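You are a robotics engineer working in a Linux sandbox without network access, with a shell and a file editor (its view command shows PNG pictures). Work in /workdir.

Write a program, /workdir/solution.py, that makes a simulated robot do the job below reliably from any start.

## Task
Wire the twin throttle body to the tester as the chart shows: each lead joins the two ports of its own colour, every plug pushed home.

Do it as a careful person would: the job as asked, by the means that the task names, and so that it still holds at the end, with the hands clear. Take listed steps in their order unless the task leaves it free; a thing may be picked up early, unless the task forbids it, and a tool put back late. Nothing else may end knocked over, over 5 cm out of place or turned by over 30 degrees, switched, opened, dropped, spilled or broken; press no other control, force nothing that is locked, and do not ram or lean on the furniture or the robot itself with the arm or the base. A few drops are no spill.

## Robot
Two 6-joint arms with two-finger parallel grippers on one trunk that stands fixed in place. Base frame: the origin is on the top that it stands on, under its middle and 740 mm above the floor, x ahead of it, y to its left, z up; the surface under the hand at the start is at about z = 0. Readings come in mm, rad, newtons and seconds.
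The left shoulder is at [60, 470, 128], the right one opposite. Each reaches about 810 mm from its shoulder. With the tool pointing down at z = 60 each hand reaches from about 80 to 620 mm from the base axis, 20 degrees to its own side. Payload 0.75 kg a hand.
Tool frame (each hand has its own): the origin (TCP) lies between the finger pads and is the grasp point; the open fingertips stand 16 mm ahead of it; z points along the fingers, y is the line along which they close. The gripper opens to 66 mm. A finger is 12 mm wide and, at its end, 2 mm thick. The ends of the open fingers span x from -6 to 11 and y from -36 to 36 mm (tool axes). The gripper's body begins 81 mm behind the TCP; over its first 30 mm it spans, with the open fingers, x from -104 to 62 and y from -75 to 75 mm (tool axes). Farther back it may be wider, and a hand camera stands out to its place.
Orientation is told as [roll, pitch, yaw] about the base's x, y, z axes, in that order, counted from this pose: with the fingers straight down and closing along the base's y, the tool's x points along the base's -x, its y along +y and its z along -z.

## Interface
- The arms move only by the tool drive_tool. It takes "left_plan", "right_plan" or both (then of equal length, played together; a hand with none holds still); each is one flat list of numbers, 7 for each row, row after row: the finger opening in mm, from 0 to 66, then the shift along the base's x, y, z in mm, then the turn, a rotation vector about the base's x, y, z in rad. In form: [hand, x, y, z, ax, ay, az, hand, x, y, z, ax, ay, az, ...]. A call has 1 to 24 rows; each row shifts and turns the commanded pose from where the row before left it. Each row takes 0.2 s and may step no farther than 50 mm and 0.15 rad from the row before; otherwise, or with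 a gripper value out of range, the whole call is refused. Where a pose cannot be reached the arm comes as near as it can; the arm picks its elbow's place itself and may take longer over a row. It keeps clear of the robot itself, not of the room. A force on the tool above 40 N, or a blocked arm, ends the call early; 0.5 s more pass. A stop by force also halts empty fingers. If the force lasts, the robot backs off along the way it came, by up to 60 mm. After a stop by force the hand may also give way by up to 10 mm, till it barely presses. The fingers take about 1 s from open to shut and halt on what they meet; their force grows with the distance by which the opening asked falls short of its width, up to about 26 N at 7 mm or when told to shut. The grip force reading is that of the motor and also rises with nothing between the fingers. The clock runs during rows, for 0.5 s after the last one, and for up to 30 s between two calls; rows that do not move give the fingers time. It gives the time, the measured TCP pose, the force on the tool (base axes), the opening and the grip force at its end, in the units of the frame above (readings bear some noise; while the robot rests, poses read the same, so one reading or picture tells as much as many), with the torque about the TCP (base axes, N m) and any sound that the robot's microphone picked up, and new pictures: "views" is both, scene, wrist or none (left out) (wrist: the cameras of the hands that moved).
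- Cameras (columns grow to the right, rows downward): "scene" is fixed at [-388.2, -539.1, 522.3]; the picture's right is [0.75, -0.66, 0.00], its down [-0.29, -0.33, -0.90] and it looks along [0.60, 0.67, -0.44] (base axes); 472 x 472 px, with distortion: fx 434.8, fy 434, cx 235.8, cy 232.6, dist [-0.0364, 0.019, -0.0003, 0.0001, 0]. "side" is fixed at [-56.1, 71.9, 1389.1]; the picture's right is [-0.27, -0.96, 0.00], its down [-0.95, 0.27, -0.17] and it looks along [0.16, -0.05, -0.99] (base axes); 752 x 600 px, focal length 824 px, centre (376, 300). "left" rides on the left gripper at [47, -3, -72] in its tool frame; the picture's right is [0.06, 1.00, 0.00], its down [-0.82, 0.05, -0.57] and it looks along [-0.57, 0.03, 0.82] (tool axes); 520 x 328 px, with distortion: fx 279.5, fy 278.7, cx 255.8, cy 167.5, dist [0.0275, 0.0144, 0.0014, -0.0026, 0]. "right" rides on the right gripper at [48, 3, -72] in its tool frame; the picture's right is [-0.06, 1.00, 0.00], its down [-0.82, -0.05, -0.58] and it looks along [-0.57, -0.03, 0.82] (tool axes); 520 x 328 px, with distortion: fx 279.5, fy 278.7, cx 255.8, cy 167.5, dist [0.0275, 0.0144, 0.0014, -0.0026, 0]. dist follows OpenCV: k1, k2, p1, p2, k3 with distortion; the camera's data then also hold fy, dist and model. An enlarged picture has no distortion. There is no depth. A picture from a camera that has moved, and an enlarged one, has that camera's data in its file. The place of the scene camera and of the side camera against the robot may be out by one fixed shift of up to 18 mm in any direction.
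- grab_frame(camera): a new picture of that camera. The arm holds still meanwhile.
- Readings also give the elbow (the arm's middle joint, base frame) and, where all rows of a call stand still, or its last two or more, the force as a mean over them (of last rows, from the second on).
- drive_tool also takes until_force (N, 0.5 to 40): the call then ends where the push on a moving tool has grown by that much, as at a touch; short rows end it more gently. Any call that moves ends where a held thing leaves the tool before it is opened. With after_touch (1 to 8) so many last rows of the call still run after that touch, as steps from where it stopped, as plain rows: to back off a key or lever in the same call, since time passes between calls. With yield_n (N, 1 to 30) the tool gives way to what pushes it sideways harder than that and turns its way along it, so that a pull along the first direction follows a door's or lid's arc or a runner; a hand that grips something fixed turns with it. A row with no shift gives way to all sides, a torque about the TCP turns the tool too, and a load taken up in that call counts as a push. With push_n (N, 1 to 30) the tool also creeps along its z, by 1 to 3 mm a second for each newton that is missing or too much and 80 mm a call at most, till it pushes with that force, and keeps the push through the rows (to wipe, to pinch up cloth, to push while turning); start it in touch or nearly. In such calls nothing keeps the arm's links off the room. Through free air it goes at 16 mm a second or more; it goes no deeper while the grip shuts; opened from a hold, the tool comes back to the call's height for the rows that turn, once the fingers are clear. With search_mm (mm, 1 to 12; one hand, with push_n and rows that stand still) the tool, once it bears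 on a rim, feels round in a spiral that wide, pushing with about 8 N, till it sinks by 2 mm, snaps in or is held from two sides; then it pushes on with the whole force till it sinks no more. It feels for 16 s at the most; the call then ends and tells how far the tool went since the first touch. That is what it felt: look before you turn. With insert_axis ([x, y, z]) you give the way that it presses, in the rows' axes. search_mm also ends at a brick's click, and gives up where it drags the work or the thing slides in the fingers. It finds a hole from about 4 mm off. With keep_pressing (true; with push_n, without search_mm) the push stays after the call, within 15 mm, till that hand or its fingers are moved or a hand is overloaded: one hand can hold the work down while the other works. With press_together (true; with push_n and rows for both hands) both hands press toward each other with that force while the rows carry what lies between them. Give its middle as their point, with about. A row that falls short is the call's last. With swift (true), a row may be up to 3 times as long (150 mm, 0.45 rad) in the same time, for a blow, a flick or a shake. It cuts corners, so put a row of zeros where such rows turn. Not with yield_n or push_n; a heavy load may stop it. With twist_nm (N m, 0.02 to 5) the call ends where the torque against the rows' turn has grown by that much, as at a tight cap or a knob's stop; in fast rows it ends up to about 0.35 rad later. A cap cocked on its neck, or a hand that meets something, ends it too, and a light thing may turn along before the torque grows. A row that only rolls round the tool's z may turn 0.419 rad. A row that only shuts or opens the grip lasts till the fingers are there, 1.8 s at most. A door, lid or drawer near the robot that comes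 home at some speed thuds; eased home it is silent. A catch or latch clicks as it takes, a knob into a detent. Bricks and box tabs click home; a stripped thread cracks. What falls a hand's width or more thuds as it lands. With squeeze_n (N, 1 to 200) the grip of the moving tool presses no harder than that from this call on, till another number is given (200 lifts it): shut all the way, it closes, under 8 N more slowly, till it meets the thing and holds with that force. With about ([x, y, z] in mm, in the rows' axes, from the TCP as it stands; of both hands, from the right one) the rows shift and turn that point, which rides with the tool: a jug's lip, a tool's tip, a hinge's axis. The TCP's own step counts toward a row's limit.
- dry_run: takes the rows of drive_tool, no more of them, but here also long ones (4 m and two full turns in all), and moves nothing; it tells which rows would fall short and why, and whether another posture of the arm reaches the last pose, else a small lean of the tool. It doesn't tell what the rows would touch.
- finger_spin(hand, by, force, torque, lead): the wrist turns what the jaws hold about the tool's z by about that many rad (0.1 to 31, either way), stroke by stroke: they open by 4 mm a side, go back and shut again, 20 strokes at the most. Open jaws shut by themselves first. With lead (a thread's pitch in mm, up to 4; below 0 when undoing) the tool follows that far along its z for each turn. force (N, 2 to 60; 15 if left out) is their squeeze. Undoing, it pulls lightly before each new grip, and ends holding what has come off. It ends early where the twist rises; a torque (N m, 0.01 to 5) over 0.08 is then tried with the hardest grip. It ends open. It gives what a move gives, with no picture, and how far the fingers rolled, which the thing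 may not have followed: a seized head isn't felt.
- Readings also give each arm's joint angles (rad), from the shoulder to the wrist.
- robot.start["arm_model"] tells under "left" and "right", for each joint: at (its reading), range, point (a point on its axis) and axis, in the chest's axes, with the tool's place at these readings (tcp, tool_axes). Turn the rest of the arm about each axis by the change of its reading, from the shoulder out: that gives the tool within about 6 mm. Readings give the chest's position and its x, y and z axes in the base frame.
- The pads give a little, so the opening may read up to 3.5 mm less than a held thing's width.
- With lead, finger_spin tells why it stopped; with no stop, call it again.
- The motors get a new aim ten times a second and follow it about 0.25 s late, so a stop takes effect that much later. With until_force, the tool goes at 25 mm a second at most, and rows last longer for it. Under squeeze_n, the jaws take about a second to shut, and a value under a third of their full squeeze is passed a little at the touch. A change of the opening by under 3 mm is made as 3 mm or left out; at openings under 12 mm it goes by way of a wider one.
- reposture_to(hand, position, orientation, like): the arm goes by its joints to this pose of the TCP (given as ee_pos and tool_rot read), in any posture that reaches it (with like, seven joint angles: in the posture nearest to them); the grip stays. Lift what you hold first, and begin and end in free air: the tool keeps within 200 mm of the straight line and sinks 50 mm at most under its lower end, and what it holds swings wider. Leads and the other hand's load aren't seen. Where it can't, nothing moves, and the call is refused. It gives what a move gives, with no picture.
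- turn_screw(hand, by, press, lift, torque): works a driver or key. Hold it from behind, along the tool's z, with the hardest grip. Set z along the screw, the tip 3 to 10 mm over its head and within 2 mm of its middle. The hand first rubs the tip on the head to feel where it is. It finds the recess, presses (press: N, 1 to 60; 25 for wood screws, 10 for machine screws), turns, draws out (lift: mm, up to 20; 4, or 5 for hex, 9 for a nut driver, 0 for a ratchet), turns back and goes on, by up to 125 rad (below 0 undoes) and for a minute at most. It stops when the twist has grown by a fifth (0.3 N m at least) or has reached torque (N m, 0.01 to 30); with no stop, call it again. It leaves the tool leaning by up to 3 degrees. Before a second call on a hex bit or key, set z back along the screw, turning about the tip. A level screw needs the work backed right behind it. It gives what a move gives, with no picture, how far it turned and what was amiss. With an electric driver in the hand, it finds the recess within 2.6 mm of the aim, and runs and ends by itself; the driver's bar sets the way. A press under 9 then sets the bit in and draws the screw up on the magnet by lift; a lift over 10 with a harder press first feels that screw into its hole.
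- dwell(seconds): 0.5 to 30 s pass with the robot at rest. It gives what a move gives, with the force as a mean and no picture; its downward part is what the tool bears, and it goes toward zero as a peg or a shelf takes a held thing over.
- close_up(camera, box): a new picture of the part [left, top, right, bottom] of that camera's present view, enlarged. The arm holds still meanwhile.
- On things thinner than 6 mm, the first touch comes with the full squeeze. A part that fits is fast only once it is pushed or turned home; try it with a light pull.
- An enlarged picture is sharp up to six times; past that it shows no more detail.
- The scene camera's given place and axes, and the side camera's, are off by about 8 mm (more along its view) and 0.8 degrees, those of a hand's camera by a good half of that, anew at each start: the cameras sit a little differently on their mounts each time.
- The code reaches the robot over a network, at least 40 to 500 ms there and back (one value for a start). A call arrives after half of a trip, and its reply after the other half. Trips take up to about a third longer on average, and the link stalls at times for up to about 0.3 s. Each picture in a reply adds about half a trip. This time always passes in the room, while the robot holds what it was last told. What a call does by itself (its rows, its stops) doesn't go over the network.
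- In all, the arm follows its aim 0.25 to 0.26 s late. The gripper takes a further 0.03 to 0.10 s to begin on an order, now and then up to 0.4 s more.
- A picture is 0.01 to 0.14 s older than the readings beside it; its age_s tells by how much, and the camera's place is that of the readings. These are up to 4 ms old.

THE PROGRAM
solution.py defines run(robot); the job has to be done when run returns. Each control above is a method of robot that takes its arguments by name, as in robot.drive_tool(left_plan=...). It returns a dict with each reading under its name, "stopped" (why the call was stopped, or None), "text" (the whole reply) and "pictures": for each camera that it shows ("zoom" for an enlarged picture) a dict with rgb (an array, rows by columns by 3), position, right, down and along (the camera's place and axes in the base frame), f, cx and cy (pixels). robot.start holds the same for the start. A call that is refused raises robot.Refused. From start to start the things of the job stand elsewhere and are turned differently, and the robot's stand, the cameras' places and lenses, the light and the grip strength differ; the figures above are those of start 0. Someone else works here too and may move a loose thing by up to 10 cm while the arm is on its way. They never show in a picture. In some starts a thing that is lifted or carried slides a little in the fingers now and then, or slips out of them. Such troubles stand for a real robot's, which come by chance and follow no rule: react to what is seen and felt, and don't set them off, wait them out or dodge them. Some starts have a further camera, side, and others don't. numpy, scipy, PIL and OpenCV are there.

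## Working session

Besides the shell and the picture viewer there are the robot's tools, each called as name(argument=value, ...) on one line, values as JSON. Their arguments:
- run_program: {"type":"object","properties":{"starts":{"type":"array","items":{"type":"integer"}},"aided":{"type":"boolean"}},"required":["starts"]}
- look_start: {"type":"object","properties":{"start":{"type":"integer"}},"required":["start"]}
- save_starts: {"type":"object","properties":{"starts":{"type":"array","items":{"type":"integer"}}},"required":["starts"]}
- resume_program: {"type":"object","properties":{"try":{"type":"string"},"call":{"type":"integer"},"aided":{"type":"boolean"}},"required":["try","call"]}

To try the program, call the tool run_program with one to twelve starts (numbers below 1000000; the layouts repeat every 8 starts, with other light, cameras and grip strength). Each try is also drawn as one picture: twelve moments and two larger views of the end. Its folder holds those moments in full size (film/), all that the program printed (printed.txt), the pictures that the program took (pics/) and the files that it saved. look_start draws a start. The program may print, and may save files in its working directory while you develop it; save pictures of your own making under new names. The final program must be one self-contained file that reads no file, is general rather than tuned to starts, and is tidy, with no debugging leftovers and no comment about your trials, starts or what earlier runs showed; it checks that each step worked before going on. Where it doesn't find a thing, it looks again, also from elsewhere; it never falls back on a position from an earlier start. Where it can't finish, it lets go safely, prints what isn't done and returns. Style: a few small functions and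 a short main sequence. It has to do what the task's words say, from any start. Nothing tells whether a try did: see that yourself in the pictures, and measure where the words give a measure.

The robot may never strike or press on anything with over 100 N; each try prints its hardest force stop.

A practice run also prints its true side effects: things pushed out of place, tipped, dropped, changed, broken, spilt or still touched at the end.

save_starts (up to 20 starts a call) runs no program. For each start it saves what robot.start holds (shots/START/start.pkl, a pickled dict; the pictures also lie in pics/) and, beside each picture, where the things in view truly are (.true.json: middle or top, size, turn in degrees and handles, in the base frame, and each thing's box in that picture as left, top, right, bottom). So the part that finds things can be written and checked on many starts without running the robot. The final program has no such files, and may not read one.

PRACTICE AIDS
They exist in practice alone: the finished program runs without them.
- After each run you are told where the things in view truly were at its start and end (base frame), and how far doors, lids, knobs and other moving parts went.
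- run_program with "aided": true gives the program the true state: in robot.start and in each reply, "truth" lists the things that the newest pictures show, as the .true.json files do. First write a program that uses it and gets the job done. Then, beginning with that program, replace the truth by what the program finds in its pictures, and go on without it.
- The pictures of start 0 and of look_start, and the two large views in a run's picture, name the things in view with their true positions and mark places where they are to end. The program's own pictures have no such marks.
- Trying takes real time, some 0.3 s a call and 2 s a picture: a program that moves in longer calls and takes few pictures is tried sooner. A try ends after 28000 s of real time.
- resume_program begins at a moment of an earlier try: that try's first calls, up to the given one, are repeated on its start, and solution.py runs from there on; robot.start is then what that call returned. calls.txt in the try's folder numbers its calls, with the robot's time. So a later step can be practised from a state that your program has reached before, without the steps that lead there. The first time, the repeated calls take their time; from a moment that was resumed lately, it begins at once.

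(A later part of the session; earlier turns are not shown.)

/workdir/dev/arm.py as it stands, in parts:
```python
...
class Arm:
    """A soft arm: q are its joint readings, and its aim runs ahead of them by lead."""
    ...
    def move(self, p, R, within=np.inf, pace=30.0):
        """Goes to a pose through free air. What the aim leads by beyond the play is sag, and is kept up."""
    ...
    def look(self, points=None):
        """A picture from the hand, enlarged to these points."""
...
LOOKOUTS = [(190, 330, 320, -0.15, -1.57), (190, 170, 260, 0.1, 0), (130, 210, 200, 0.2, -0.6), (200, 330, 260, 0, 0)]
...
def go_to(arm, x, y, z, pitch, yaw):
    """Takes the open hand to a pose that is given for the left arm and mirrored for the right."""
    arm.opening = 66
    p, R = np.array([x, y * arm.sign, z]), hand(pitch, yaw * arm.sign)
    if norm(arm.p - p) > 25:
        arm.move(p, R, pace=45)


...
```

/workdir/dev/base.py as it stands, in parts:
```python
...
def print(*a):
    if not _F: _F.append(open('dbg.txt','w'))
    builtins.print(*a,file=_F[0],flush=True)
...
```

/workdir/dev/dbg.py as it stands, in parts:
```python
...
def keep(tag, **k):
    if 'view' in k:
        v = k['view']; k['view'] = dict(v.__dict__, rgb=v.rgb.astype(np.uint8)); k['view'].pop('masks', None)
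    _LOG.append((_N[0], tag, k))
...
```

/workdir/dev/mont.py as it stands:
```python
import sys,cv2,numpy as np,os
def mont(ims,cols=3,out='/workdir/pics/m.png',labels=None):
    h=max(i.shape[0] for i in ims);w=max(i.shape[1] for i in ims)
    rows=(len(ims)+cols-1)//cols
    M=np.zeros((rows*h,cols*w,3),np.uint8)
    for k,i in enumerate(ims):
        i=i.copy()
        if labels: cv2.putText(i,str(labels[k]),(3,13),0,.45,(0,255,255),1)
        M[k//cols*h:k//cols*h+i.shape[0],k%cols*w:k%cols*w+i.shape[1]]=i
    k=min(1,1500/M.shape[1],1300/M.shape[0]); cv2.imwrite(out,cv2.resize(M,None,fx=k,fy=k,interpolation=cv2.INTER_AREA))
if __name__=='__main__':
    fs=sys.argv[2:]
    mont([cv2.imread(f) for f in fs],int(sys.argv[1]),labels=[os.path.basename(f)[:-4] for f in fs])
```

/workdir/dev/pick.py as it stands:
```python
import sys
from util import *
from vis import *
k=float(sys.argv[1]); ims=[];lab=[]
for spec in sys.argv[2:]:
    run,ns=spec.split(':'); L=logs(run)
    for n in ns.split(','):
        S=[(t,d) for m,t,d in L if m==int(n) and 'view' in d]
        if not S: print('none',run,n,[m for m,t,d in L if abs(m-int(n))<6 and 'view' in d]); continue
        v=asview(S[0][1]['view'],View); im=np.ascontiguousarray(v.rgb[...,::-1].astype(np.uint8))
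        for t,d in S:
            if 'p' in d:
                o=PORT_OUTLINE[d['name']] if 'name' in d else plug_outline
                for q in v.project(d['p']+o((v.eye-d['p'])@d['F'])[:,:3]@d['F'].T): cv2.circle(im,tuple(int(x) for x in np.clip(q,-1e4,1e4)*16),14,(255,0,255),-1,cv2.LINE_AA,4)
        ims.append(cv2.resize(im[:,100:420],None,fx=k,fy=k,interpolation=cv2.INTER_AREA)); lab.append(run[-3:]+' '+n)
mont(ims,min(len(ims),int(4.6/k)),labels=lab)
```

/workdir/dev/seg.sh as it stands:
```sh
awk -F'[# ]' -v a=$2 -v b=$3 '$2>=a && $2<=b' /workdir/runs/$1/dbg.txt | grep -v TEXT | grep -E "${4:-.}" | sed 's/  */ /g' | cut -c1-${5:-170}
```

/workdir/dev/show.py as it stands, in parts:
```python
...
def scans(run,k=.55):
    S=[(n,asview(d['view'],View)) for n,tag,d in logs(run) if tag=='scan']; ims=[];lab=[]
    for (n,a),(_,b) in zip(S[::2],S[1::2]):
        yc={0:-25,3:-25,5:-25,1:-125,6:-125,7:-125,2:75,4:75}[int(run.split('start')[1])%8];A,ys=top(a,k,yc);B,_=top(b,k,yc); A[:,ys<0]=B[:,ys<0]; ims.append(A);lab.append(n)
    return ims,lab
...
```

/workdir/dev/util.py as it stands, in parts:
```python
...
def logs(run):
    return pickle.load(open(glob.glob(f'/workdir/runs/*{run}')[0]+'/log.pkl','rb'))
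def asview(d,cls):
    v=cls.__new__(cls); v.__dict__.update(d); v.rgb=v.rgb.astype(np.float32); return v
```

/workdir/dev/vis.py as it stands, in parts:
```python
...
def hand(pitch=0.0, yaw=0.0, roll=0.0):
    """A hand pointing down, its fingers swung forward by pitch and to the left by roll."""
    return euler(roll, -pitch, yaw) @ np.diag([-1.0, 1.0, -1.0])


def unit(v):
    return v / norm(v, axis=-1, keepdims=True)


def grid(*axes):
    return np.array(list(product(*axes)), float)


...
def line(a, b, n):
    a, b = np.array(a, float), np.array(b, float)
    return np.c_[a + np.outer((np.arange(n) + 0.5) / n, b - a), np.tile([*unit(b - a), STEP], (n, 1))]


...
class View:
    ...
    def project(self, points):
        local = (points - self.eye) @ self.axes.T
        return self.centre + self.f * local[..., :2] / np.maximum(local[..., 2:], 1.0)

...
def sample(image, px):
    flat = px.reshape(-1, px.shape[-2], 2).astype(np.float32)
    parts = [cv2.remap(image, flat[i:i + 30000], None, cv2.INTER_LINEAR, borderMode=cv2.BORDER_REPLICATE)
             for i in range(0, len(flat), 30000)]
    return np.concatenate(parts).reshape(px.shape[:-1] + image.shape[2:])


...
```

View /workdir/pics/m.png

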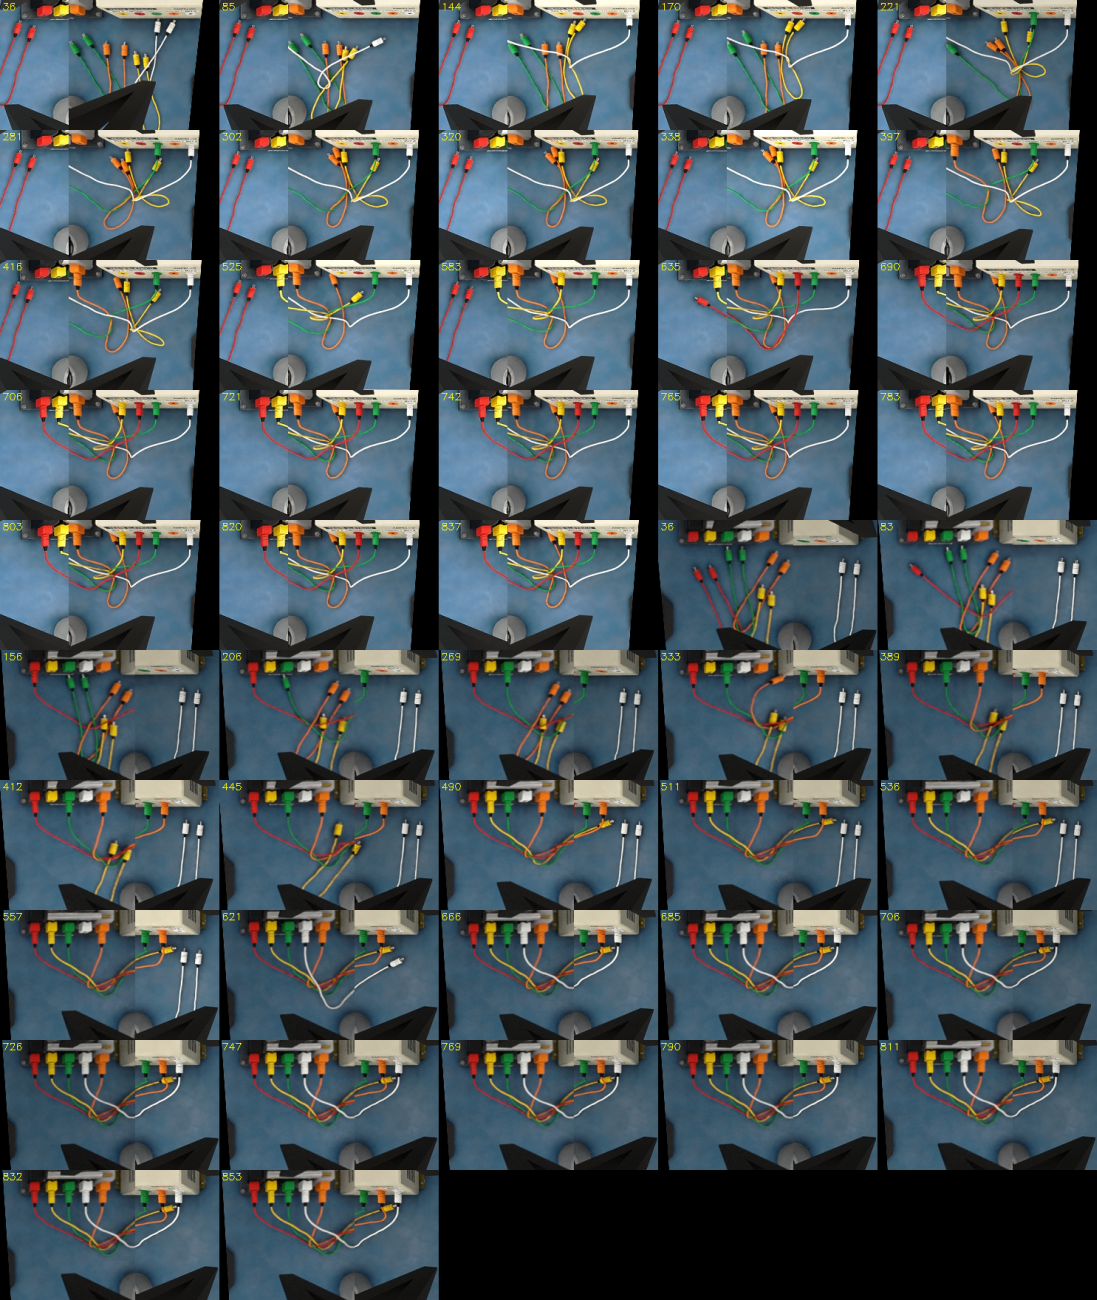

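```bash
cd /workdir/dev && cat > tops.py <<'EOF'
import sys
from show import *
k=float(sys.argv[1]); ims=[];lab=[]
for spec in sys.argv[2:]:
    run,ns=spec.split(':'); I,N=scans(run,k)
    for i,n in zip(I,N):
        if ns=='all' or any(int(r.split('-')[0])<=n<=int(r.split('-')[-1]) for r in ns.split(',')): ims.append(i);lab.append(f'{run[9:]} {n}')
mont(ims,min(len(ims),int(2.3/k)),labels=lab)
EOF
python3 tops.py .55 018_start0:36-333 018_start7:455-598 018_start5:36-165,407-482 018_start3:323-405,468-509
```

```text
(no output)
```

View /workdir/pics/m.png

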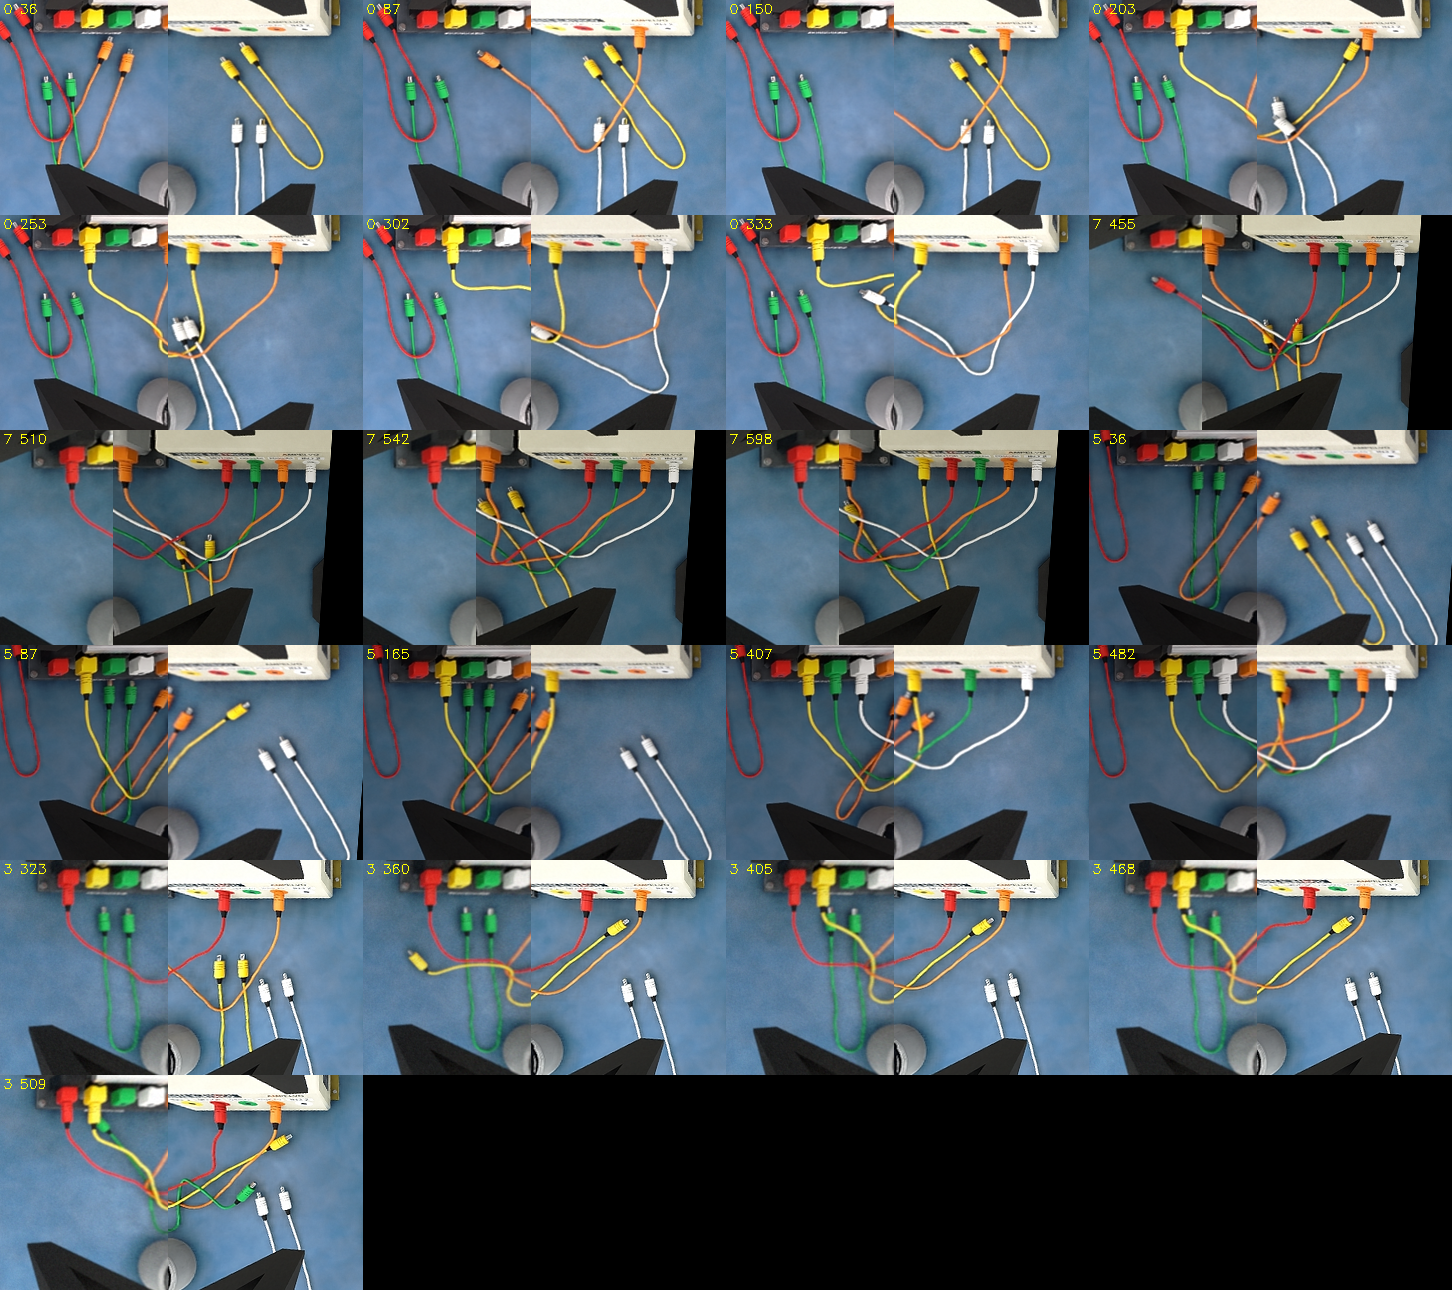

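```bash
cd /workdir/dev && cat > exp6.py <<'EOF'
def run(robot):
    arms = [Arm(robot, "left"), Arm(robot, "right")]
    go_to(arms[0], *LOOKOUTS[0]); arm = arms[1]
    cam = View(robot.start['pictures']['scene'])
    p = np.array([330., -230, 300]); d = unit(p + [0, 0, 80] - cam.eye); yaw = np.arctan2(d[1], d[0]); el = np.arcsin(d[2])
    arm.opening = 28
    for R in (hand(el, yaw), hand(0, yaw + np.pi / 2, -el)):
        arm.move(p, R)
        px = cam.project(arm.p - 75 * arm.R[:, 2]); r = 125 * cam.f / norm(p - cam.eye)
        v = View(robot.close_up(camera='scene', box=[int(a) for a in (*(px - r), *(px + r))])['pictures']['zoom'])
        keep('hand', view=v, P=arm.p, R=arm.R)
    for pose in ((230, 25, 180, 0.1, 0), (230, 270, 180, 0.1, 0)):
        go_to(arm, *pose); keep('dev', view=arm.look())
    go_to(arm, *LOOKOUTS[0])
    go_to(arms[0], 250, 230, 180, 0, 0); keep('dev', view=arms[0].look())
EOF
cat vis.py arm.py exp6.py dbg.py > ../solution.py
```

```text
(no output)
```

run_program(starts=[3], aided=true)

```text
start 3: the program ran to its end; ended at 6 s after 3 calls; force stops 0; side effects: none; picture: runs/019_start3/film.png
truly, at the start (base frame, mm): test lead middle [90.0, 288.0, 3.0]; test plug middle [218.0, 240.0, 8.0], turned -120.0 degrees; test plug middle [197.0, 202.0, 8.0], turned -120.0 degrees; test lead middle [19.0, -118.0, 3.0]; test plug middle [154.0, -90.0, 8.0], turned -88.0 degrees; test plug middle [155.0, -134.0, 8.0], turned -88.0 degrees; test lead middle [98.0, 124.0, 3.0]; test plug middle [235.0, 129.0, 8.0], turned -97.0 degrees; test plug middle [229.0, 85.0, 8.0], turned -97.0 degrees; test lead middle [-16.0, -229.0, 2.0]; test plug middle [110.0, -175.0, 8.0], turned -77.0 degrees; test plug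 middle [120.0, -218.0, 8.0], turned -77.0 degrees; test lead middle [121.0, -100.0, 4.0]; test plug middle [257.0, -78.0, 8.0], turned -90.0 degrees; test plug middle [257.0, -122.0, 8.0], turned -90.0 degrees; wiring chart middle [579.0, 27.0, 133.0], turned -104.0 degrees
truly, at the end (base frame, mm): test lead middle [90.0, 288.0, 3.0]; test plug middle [218.0, 240.0, 8.0], turned -120.0 degrees; test plug middle [197.0, 202.0, 8.0], turned -120.0 degrees; test lead middle [19.0, -118.0, 3.0]; test plug middle [154.0, -90.0, 8.0], turned -88.0 degrees; test plug middle [155.0, -134.0, 8.0], turned -88.0 degrees; test lead middle [98.0, 124.0, 3.0]; test plug middle [235.0, 129.0, 8.0], turned -97.0 degrees; test plug middle [229.0, 85.0, 8.0], turned -97.0 degrees; test lead middle [-16.0, -229.0, 2.0]; test plug middle [110.0, -175.0, 8.0], turned -77.0 degrees; test plug middle [120.0, -218.0, 8.0], turned -77.0 degrees; test lead middle [121.0, -100.0, 4.0]; test plug middle [257.0, -78.0, 8.0], turned -90.0 degrees; test plug middle [257.0, -122.0, 8.0], turned -90.0 degrees; wiring chart middle [579.0, 27.0, 133.0], turned -104.0 degrees
CRASH   File "solution.py", line 545, in g
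    r = f(**k); _N[0] += 1
           ~~~~~~~~~~~~^^
Refused: 519 is not a number from 0 to 472
```

```bash
cd /workdir/dev && sed -i 's/\[330., -230, 300\]/[300., -130, 250]/; s/\[int(a) for a in/[int(np.clip(a,0,472)) for a in/' exp6.py && cat vis.py arm.py exp6.py dbg.py > ../solution.py
```

```text
(no output)
```

run_program(starts=[3], aided=true)

```text
start 3: the program ran to its end; ended at 26 s after 12 calls; force stops 0; side effects: none; picture: runs/020_start3/film.png
truly, at the start (base frame, mm): test lead middle [90.0, 288.0, 3.0]; test plug middle [218.0, 240.0, 8.0], turned -120.0 degrees; test plug middle [197.0, 202.0, 8.0], turned -120.0 degrees; test lead middle [19.0, -118.0, 3.0]; test plug middle [154.0, -90.0, 8.0], turned -88.0 degrees; test plug middle [155.0, -134.0, 8.0], turned -88.0 degrees; test lead middle [98.0, 124.0, 3.0]; test plug middle [235.0, 129.0, 8.0], turned -97.0 degrees; test plug middle [229.0, 85.0, 8.0], turned -97.0 degrees; test lead middle [-16.0, -229.0, 2.0]; test plug middle [110.0, -175.0, 8.0], turned -77.0 degrees; test plug middle [120.0, -218.0, 8.0], turned -77.0 degrees; test lead middle [121.0, -100.0, 4.0]; test plug middle [257.0, -78.0, 8.0], turned -90.0 degrees; test plug middle [257.0, -122.0, 8.0], turned -90.0 degrees; wiring chart middle [579.0, 27.0, 133.0], turned -104.0 degrees
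truly, at the end (base frame, mm): test lead middle [90.0, 288.0, 3.0]; test plug middle [218.0, 240.0, 8.0], turned -120.0 degrees; test plug middle [197.0, 202.0, 8.0], turned -120.0 degrees; test lead middle [19.0, -118.0, 3.0]; test plug middle [154.0, -90.0, 8.0], turned -88.0 degrees; test plug middle [155.0, -134.0, 8.0], turned -88.0 degrees; test lead middle [98.0, 124.0, 3.0]; test plug middle [235.0, 129.0, 8.0], turned -97.0 degrees; test plug middle [229.0, 85.0, 8.0], turned -97.0 degrees; test lead middle [-16.0, -229.0, 2.0]; test plug middle [110.0, -175.0, 8.0], turned -77.0 degrees; test plug middle [120.0, -218.0, 8.0], turned -77.0 degrees; test lead middle [121.0, -100.0, 4.0]; test plug middle [257.0, -78.0, 8.0], turned -90.0 degrees; test plug middle [257.0, -122.0, 8.0], turned -90.0 degrees; wiring chart middle [579.0, 27.0, 133.0], turned -104.0 degrees
```

```bash
cd /workdir/dev && cat > t10.py <<'EOF'
from util import *
from vis import *
L=logs('020_start3'); ims=[]; k=2.2
for ax,(n,t,d) in enumerate(e for e in L if e[1]=='hand'):
    v=asview(d['view'],View); a,z=np.arange(-125,125,1/k),np.arange(-170,30,1/k)
    P=d['P']+a[None,:,None]*d['R'][:,1-ax]+z[:,None,None]*d['R'][:,2]
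    im=(255*(sample(v.rgb,v.project(P)).clip(0,255)/255)**.6)[...,::-1].astype(np.uint8).copy()
    for g in range(-120,121,20):
        for h in range(-160,21,20): cv2.circle(im,(int((g+125)*k),int((h+170)*k)),3 if g==h==0 else 1,(0,0,255),-1)
    ims.append(im)
ims+=[d['view']['rgb'][...,::-1].copy() for n,t,d in L if t=='dev']
mont(ims,3)
EOF
python3 t10.py
```

```text
(no output)
```

View /workdir/pics/m.png

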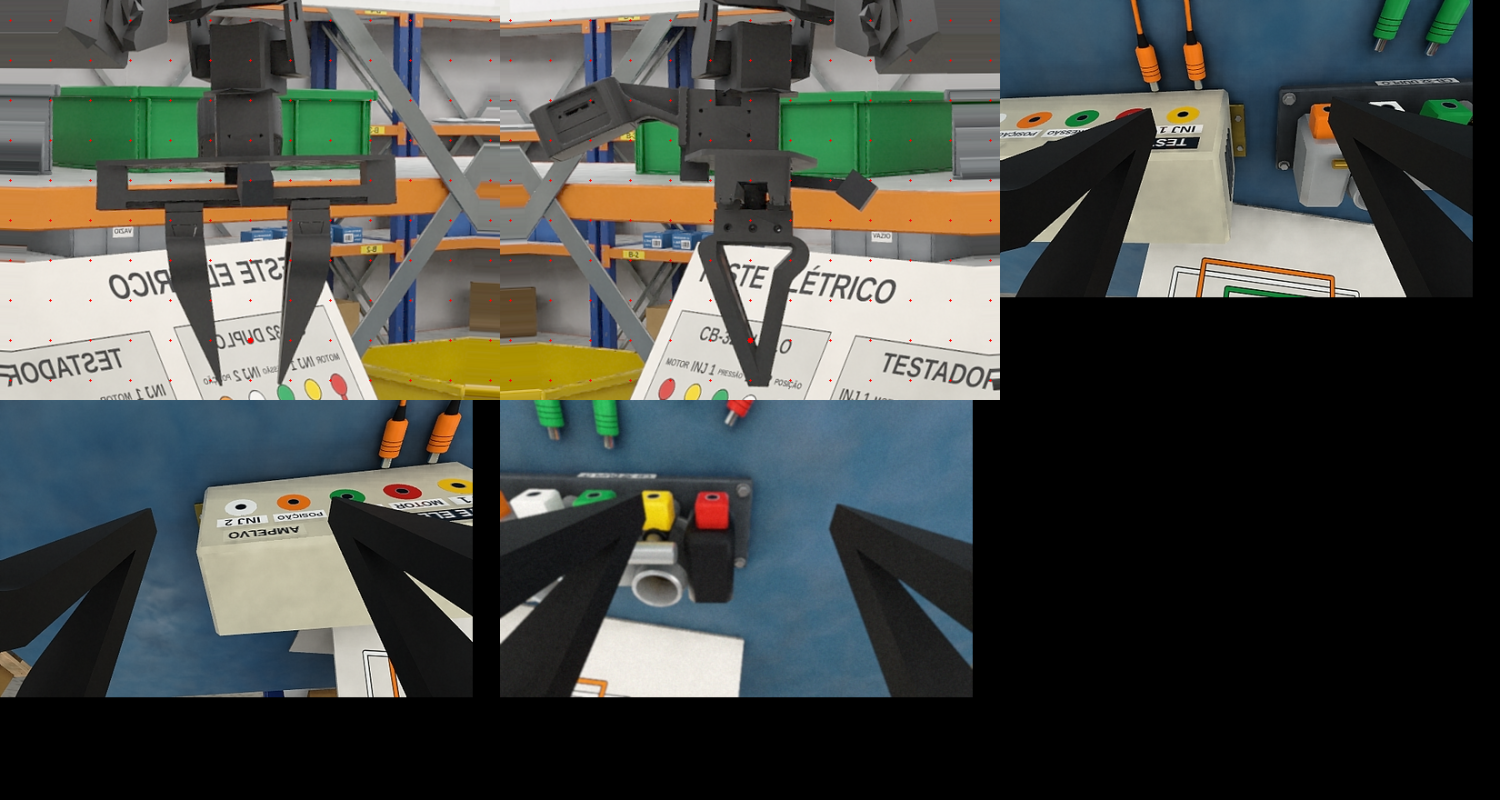

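```bash
cd /workdir/dev && cat > t11.py <<'EOF'
from util import *
from vis import *
ims=[]
B=[(0,(0,-127,0),(110,127,10)),(0,(0,-103,43),(22,103,67)),(0,(20,-106,10),(110,106,95)),(1,(0,-128,0),(120,128,108))]
for run,yc in(('018_start6',25),('018_start2',225)):
  for n,t,d in [e for e in logs(run) if e[1]=='scan'][:2]:
    v=asview(d['view'],View); k=2.6; im=cv2.resize((255*(v.rgb/255)**.7)[...,::-1].astype(np.uint8),None,fx=k,fy=k,interpolation=cv2.INTER_CUBIC); A=[]
    for j,lo,hi in B:
        C=grid(*zip(lo,hi)); px=(v.project(C+[285,yc-300*j,0])*k).astype(int); A+=list(px)
        for a in range(8):
            for b in (1,2,4):
                if not a&b: cv2.line(im,tuple(px[a].tolist()),tuple(px[a|b].tolist()),(255,0,255),1,cv2.LINE_AA)
    a=np.maximum(np.min(A,0)-20,0); b=np.max(A,0)+20; ims.append(im[a[1]:b[1],a[0]:b[0]])
mont(ims,4)
EOF
python3 t11.py
```

```text
(no output)
```

View /workdir/pics/m.png

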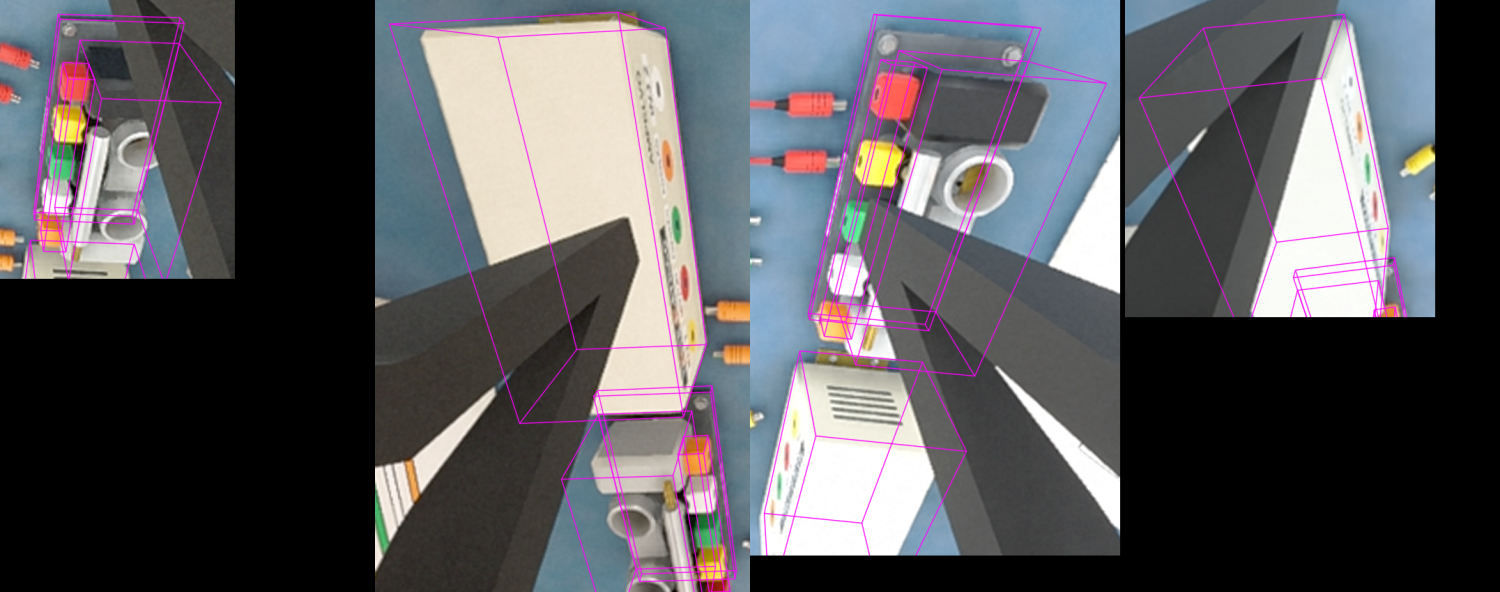

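```bash
cd /workdir/dev && cat > stat.py <<'EOF'
import sys,re,glob,numpy as np
np.set_printoptions(suppress=True,precision=1,linewidth=200)
num=lambda l:[float(x) for x in re.findall(r'-?\d+\.?\d*(?:e-?\d+)?',l)]
E=[];I=[]
for d in sorted(glob.glob(f'/workdir/runs/{sys.argv[1]}')):
    out=[];last=''
    for l in open(d+'/dbg.txt'):
        w=l.split()
        if len(w)<3: continue
        if w[1] in('push','spush'):
            if not last: first=w[1][0]
            last=w[1][0]+w[2]+'(%.0f)'%num(l)[2]
        if w[1]=='PUSHED': out.append(('s' if first=='s' and last[0]=='p' else '')+last+('' if w[-1]=='True' else '!')); last=''
        if w[1]=='ENTER': E.append(num(l)[1:5])
        if w[1]=='inspect': I.append((d[-1],w[0],w[2][:2]+(w[4] if w[2]=='throttle' else w[3])[0],num(l)[1:]))
    print(d[14:],' '.join(out))
E=np.array(E); print('enter depth',np.sort(E[:,1]));print('failed',E[E[:,1]<-9][:,1:].round(1).tolist())
for k in sorted({i[2] for i in I}):
    A=np.array([i[3] for i in I if i[2]==k]); print(k,'kin',np.percentile(A[:,0],[0,50,100]),'gap',np.percentile(A[:,6],[0,10,50,90,100]),'plug',np.percentile(A[:,7]*100,[0,50]),'port',np.percentile(A[:,8]*100,[0,50]))
EOF
python3 stat.py '018*'
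```

```text
018_start0 s12(2) p21(-1) s15(0) p21(1) s18(5) p27(-0) s18(1) p27(-0) s21(5) p21(-0)
018_start1 s18(-1) p36(2) s15(3) p27(0) s18(2) p30(-1) sp36(1)! p24(1) s18(4) p21(-1)
018_start2 s12(1) p27(-1) s15(1) p15(1) s15(1) p21(-0) s15(1) p18(2)
018_start3 s12(0) p27(0) sp21(3) p27(1) s12(0) p24(1) s12(-2) p27(-1) sp36(2)! p18(1) s15(6) p33(6)!
018_start4 s12(1) p30(-1) s15(-1) p21(-1) s15(1) p15(-1) s12(-1) p24(0) s12(0)
018_start5 s12(-2) p24(-0) s18(2) p18(-0) s21(4) p27(1) s15(-1) p15(-0) s18(2) p15(-0)
018_start6 s12(1) p24(0) s12(1) p18(-0) s15(4) p30(7)! s18(5) p24(-0) s18(1) p36(2)! s12(1) p36(-0)!
018_start7 sp12(-2) p36(0)! s12(1) p27(-0) s12(-2) p27(-0) s12(-2) p21(-0) s15(2) p15(-0) s15(-1) p36(0)! sp36(1)!
enter depth [-11.2 -10.9 -10.8 -10.8 -10.7 -10.5 -10.5 -10.3 -10.   -9.9  -9.8  -9.6  -9.4  -9.3  -8.9  -8.8  -8.8  -8.5  -8.2  -8.1  -8.1  -8.   -7.9  -7.8  -7.8  -7.6  -7.6  -7.5  -7.5  -7.5  -7.4  -7.4  -7.4
  -7.3  -7.2  -7.2  -7.2  -7.2  -7.2  -7.2  -7.1  -7.1  -7.   -7.   -7.   -6.9  -6.9  -6.9  -6.9  -6.9  -6.8  -6.8  -6.8  -6.8  -6.8  -6.7  -6.7  -6.6  -6.6  -6.6  -6.5  -6.5  -6.5  -6.4  -6.3  -6.3
  -6.3  -6.2  -6.2  -6.1  -6.1  -6.1  -6.1  -6.   -5.9  -5.9  -5.8  -5.8  -5.7  -5.6  -5.5  -5.5  -5.5  -5.4  -5.3  -5.3  -5.2  -5.   -3.9  -2.3]
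failed [[-10.0, -1.9, -0.7], [-9.3, 0.1, 0.5], [-10.5, 0.4, -2.0], [-9.6, -2.1, -1.7], [-10.7, 1.3, -2.1], [-9.8, -2.1, -1.6], [-9.4, 0.5, 0.1], [-10.9, 1.9, -1.7], [-9.9, -2.6, -2.1], [-11.2, -1.7, -2.0], [-10.8, -3.8, -2.0], [-10.8, -1.9, -2.2], [-10.5, -3.0, -0.9], [-10.3, -2.7, -0.9]]
teg kin [-1.4  0.5  2.2] gap [-0.1  0.1  0.8  1.4  1.4] plug [95. 96.] port [56. 57.]
teo kin [-0.5  1.1  2.9] gap [-0.1 -0.   0.4  1.3  1.4] plug [88. 94.] port [53. 57.]
ter kin [-0.8 -0.1  2.4] gap [-0.2 -0.1  0.5  1.5  1.5] plug [94. 96.] port [47. 57.]
tew kin [-0.1  1.4  1.9] gap [-0.2 -0.   0.8  1.6  1.6] plug [79. 90.] port [54. 58.]
tey kin [0.1 0.6 1.6] gap [-0.5 -0.2  0.7  1.4  1.4] plug [85. 91.] port [43. 60.]
thg kin [-2.6 -0.6  0.1] gap [-0.7  0.2  0.3  1.4  1.5] plug [93. 97.] port [49. 68.]
tho kin [-2.9 -1.5  1.2] gap [0.2 0.2 0.5 1.7 1.7] plug [91. 94.] port [59. 67.]
thr kin [-2.2 -0.7  0.9] gap [0.2 0.2 0.8 1.8 1.9] plug [81. 94.] port [47.  63.5]
thw kin [-4.3 -1.6  0. ] gap [-0.6 -0.3  0.4  3.2  4.6] plug [30. 88.] port [32. 57.]
thy kin [-7.5 -1.1  0.1] gap [-0.7 -0.4  0.3  3.4  3.8] plug [82. 90.] port [51. 58.]
```

```bash
cd /workdir/dev && grep -E "inspect throttle body (white|yellow)" ../runs/018*/dbg.txt | sed 's/  */ /g' | cut -c18-150 | awk '{ if ($(NF-2)>2 || $(NF-1)<0.7) print }'; grep -h "feel 0.5" ../runs/018*/dbg.txt | tr -d '[]' | awk '{n++; for(i=4;i<=6;i++){s[i]+=$i;q[i]+=$i*$i}} END{for(i=4;i<=6;i++) print s[i]/n, sqrt(q[i]/n-(s[i]/n)^2)}'; sh seg.sh 018_start3 340 356 . 110;  sh seg.sh 018_start3 488 505 . 110; grep -B1 "between the fingers" ../runs/018*/dbg.txt | grep take | sed 's/  */ /g' | cut -c18-150
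```

```text
0/dbg.txt:#388 inspect throttle body white [0. 0. 0.] [-2.37 -0.29 0.5 ] gap 1.59 0.3 0.32
1/dbg.txt:#473 inspect throttle body yellow [-5.33 2.08 1.37] [-3.42 -0.17 0.27] gap 3.18 0.91 0.51
3/dbg.txt:#686 inspect throttle body white [-4.29 -3.34 5.55] [-5.26 -0.14 0.76] gap 4.56 0.75 0.36
3/dbg.txt:#846 inspect throttle body yellow [-0.91 1.46 0.17] [-3. 0.12 0.01] gap 3.0 0.88 0.52
6/dbg.txt:#297 inspect throttle body yellow [-7.48 6.09 2.79] [-4. 0.3 0.42] gap 3.64 0.96 0.53
6/dbg.txt:#567 inspect throttle body white [-2.06 0.36 0.6 ] [-3.16 0.07 -0.17] gap 3.31 0.94 0.57
7/dbg.txt:#85 inspect throttle body white [-2.13 0.03 1.05] [-3.02 -0.11 0.12] gap 2.92 0.96 0.59
7/dbg.txt:#647 inspect throttle body yellow [-2.48 0.17 1.33] [-4.1 -0.2 0.32] gap 3.82 0.92 0.58
7/dbg.txt:#701 inspect throttle body white [-0.61 0.24 0.8 ] [-4.89 0.42 2.08] gap 3.07 0.8 0.4
-11.32 0.754162
-0.0924444 1.00367
-0.114778 1.01642
#341 take 0 [165.59 -93.72 10.4 ] [-0.94 -0.39] 0.93 lean [0.25 0. ] miss [0.65 0.4 0.24] [-0.2 1.7 0.3]
#342 gap 14.6
#346 held [-19.32 0.1 17.5 ] [-55.59 0.55 13.9 ] 0.89 14.6
#353 spot [130. 206. 8.]
#356 SETBACK the yellow plug has slipped
#490 take 0 [248.57 87.59 2.68] [4.74 0.66] 0.88 lean [0.25 0. ] miss [-0.55 -0.58 0.87] [-1.9 -9.3 -0.1]
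#491 gap 14.6
#495 held [-19.94 0.1 17.21] [-55.7 0.39 13.46] 0.84 14.6
#502 spot [ 130. -114. 8.]
#505 SETBACK the green plug has slipped
1/dbg.txt-#166 take 0 [240.77 -51.22 7.96] [35.56 0.22] 0.22 lean [0.25 0. ] miss [2.53 0.17 1.18] [3.2 0.1 4.1]
4/dbg.txt-#531 take 0 [ 226.12 -120.49 8. ] [-105. 0.] 0.2 lean [0.25 0.27] miss [-5.59 -3.43 8.13] [-14.4 6.4 22.3]
5/dbg.txt-#577 take 0 [203.74 -41.86 8. ] [-67.5 0. ] 0.29 lean [0.25 0. ] miss [0.47 0.42 0.84] [-0.2 3.7 0.4]
5/dbg.txt-#600 take 0 [207.13 -45.9 8. ] [-52.5 0. ] 0.43 lean [0.25 0. ] miss [ 0.23 -0.38 -0.78] [ 0.2 3.9 -0.8]
```

```bash
cd /workdir/dev && python3 pick.py .9 018_start0:388 018_start6:297,567 018_start7:85,647 018_start3:351,352,353,500,501,502 018_start1:166 018_start5:577,600 018_start6:410,409 | cut -c1-40
```

```text
none 018_start3 351 [346, 352]
none 018_start3 353 [352]
none 018_start3 500 [495, 501]
none 018_start3 502 [501]
none 018_start6 409 [405, 410]
```

View /workdir/pics/m.png

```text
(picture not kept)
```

```bash
cd /workdir/dev && python3 - <<'EOF'
import re,glob,numpy as np
np.set_printoptions(suppress=True,precision=1,linewidth=200)
num=lambda l:[float(x) for x in re.findall(r'-?\d+\.?\d*(?:e[-+]?\d+)?',l)]
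for d in sorted(glob.glob('/workdir/runs/018*')):
    A=[];cur=[]
    for l in open(d+'/dbg.txt'):
        w=l.split()
        if len(w)>1 and w[1]=='take': cur.append(num(l))
        if len(w)>1 and w[1]=='JOB': cur=[]
        if len(w)>1 and w[1]=='PUSHED': A+=cur;cur=[]
    A=np.array(A); print(d[-6:],'Fz',np.percentile(A[:,-1],[0,50,90,100]),'|Fxy|',np.percentile(np.hypot(A[:,-2],A[:,-3]),[50,90,100]),'miss',np.percentile(np.linalg.norm(A[:,-6:-3],axis=1),[50,90,100]),'score',np.percentile(A[A[:,1]==0,7]*100,[0,10,50]))
EOF
grep -h "until\|grown\|touch" ../runs/009*/dbg.txt | head -3
```

```text
start0 Fz [-2.8 -0.4  2.4  3.5] |Fxy| [ 2.1 10.7 16.3] miss [1.8 4.4 6.5] score [89. 91. 95.]
start1 Fz [-1.9  0.2  3.3  9.7] |Fxy| [ 1.8  8.7 13.1] miss [ 2.2  5.4 10.9] score [88.  88.9 95. ]
start2 Fz [-2.8 -0.4  2.7  5.2] |Fxy| [ 3.4  8.2 18.4] miss [2.5 4.7 6.7] score [89.  89.7 96.5]
start3 Fz [-2.7 -0.4  2.4  8.7] |Fxy| [ 1.6  6.8 25.4] miss [1.8 4.5 9.8] score [87.  89.4 93. ]
start4 Fz [-2.3  0.2  3.1  4.6] |Fxy| [ 2.4  9.2 15.9] miss [2. 4. 8.] score [90.  90.8 93. ]
start5 Fz [-2.8 -0.6  3.3 33.3] |Fxy| [ 2.6 10.9 14.9] miss [ 2.1  4.4 14.5] score [88.  90.7 93.5]
start6 Fz [-2.8 -0.3  3.2  6. ] |Fxy| [ 1.6  4.1 12. ] miss [1.7 3.7 6.8] score [92.  92.3 96. ]
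start7 Fz [-3.2 -0.1  2.3  7. ] |Fxy| [ 1.9  6.7 11.1] miss [2.1 4.4 5.3] score [90. 92. 94.]
#9 until STOP [240.6  20.8  67.6] F [ 0.6 -2.  -0.5] [0.05 0.1  0.02] lead [0. 0. 0. 0. 0. 0.] mm 0.0 rot 0.0 tau [-0.07 -0.19  0.41 -0.08  0.33 -0.01] 119.5
```

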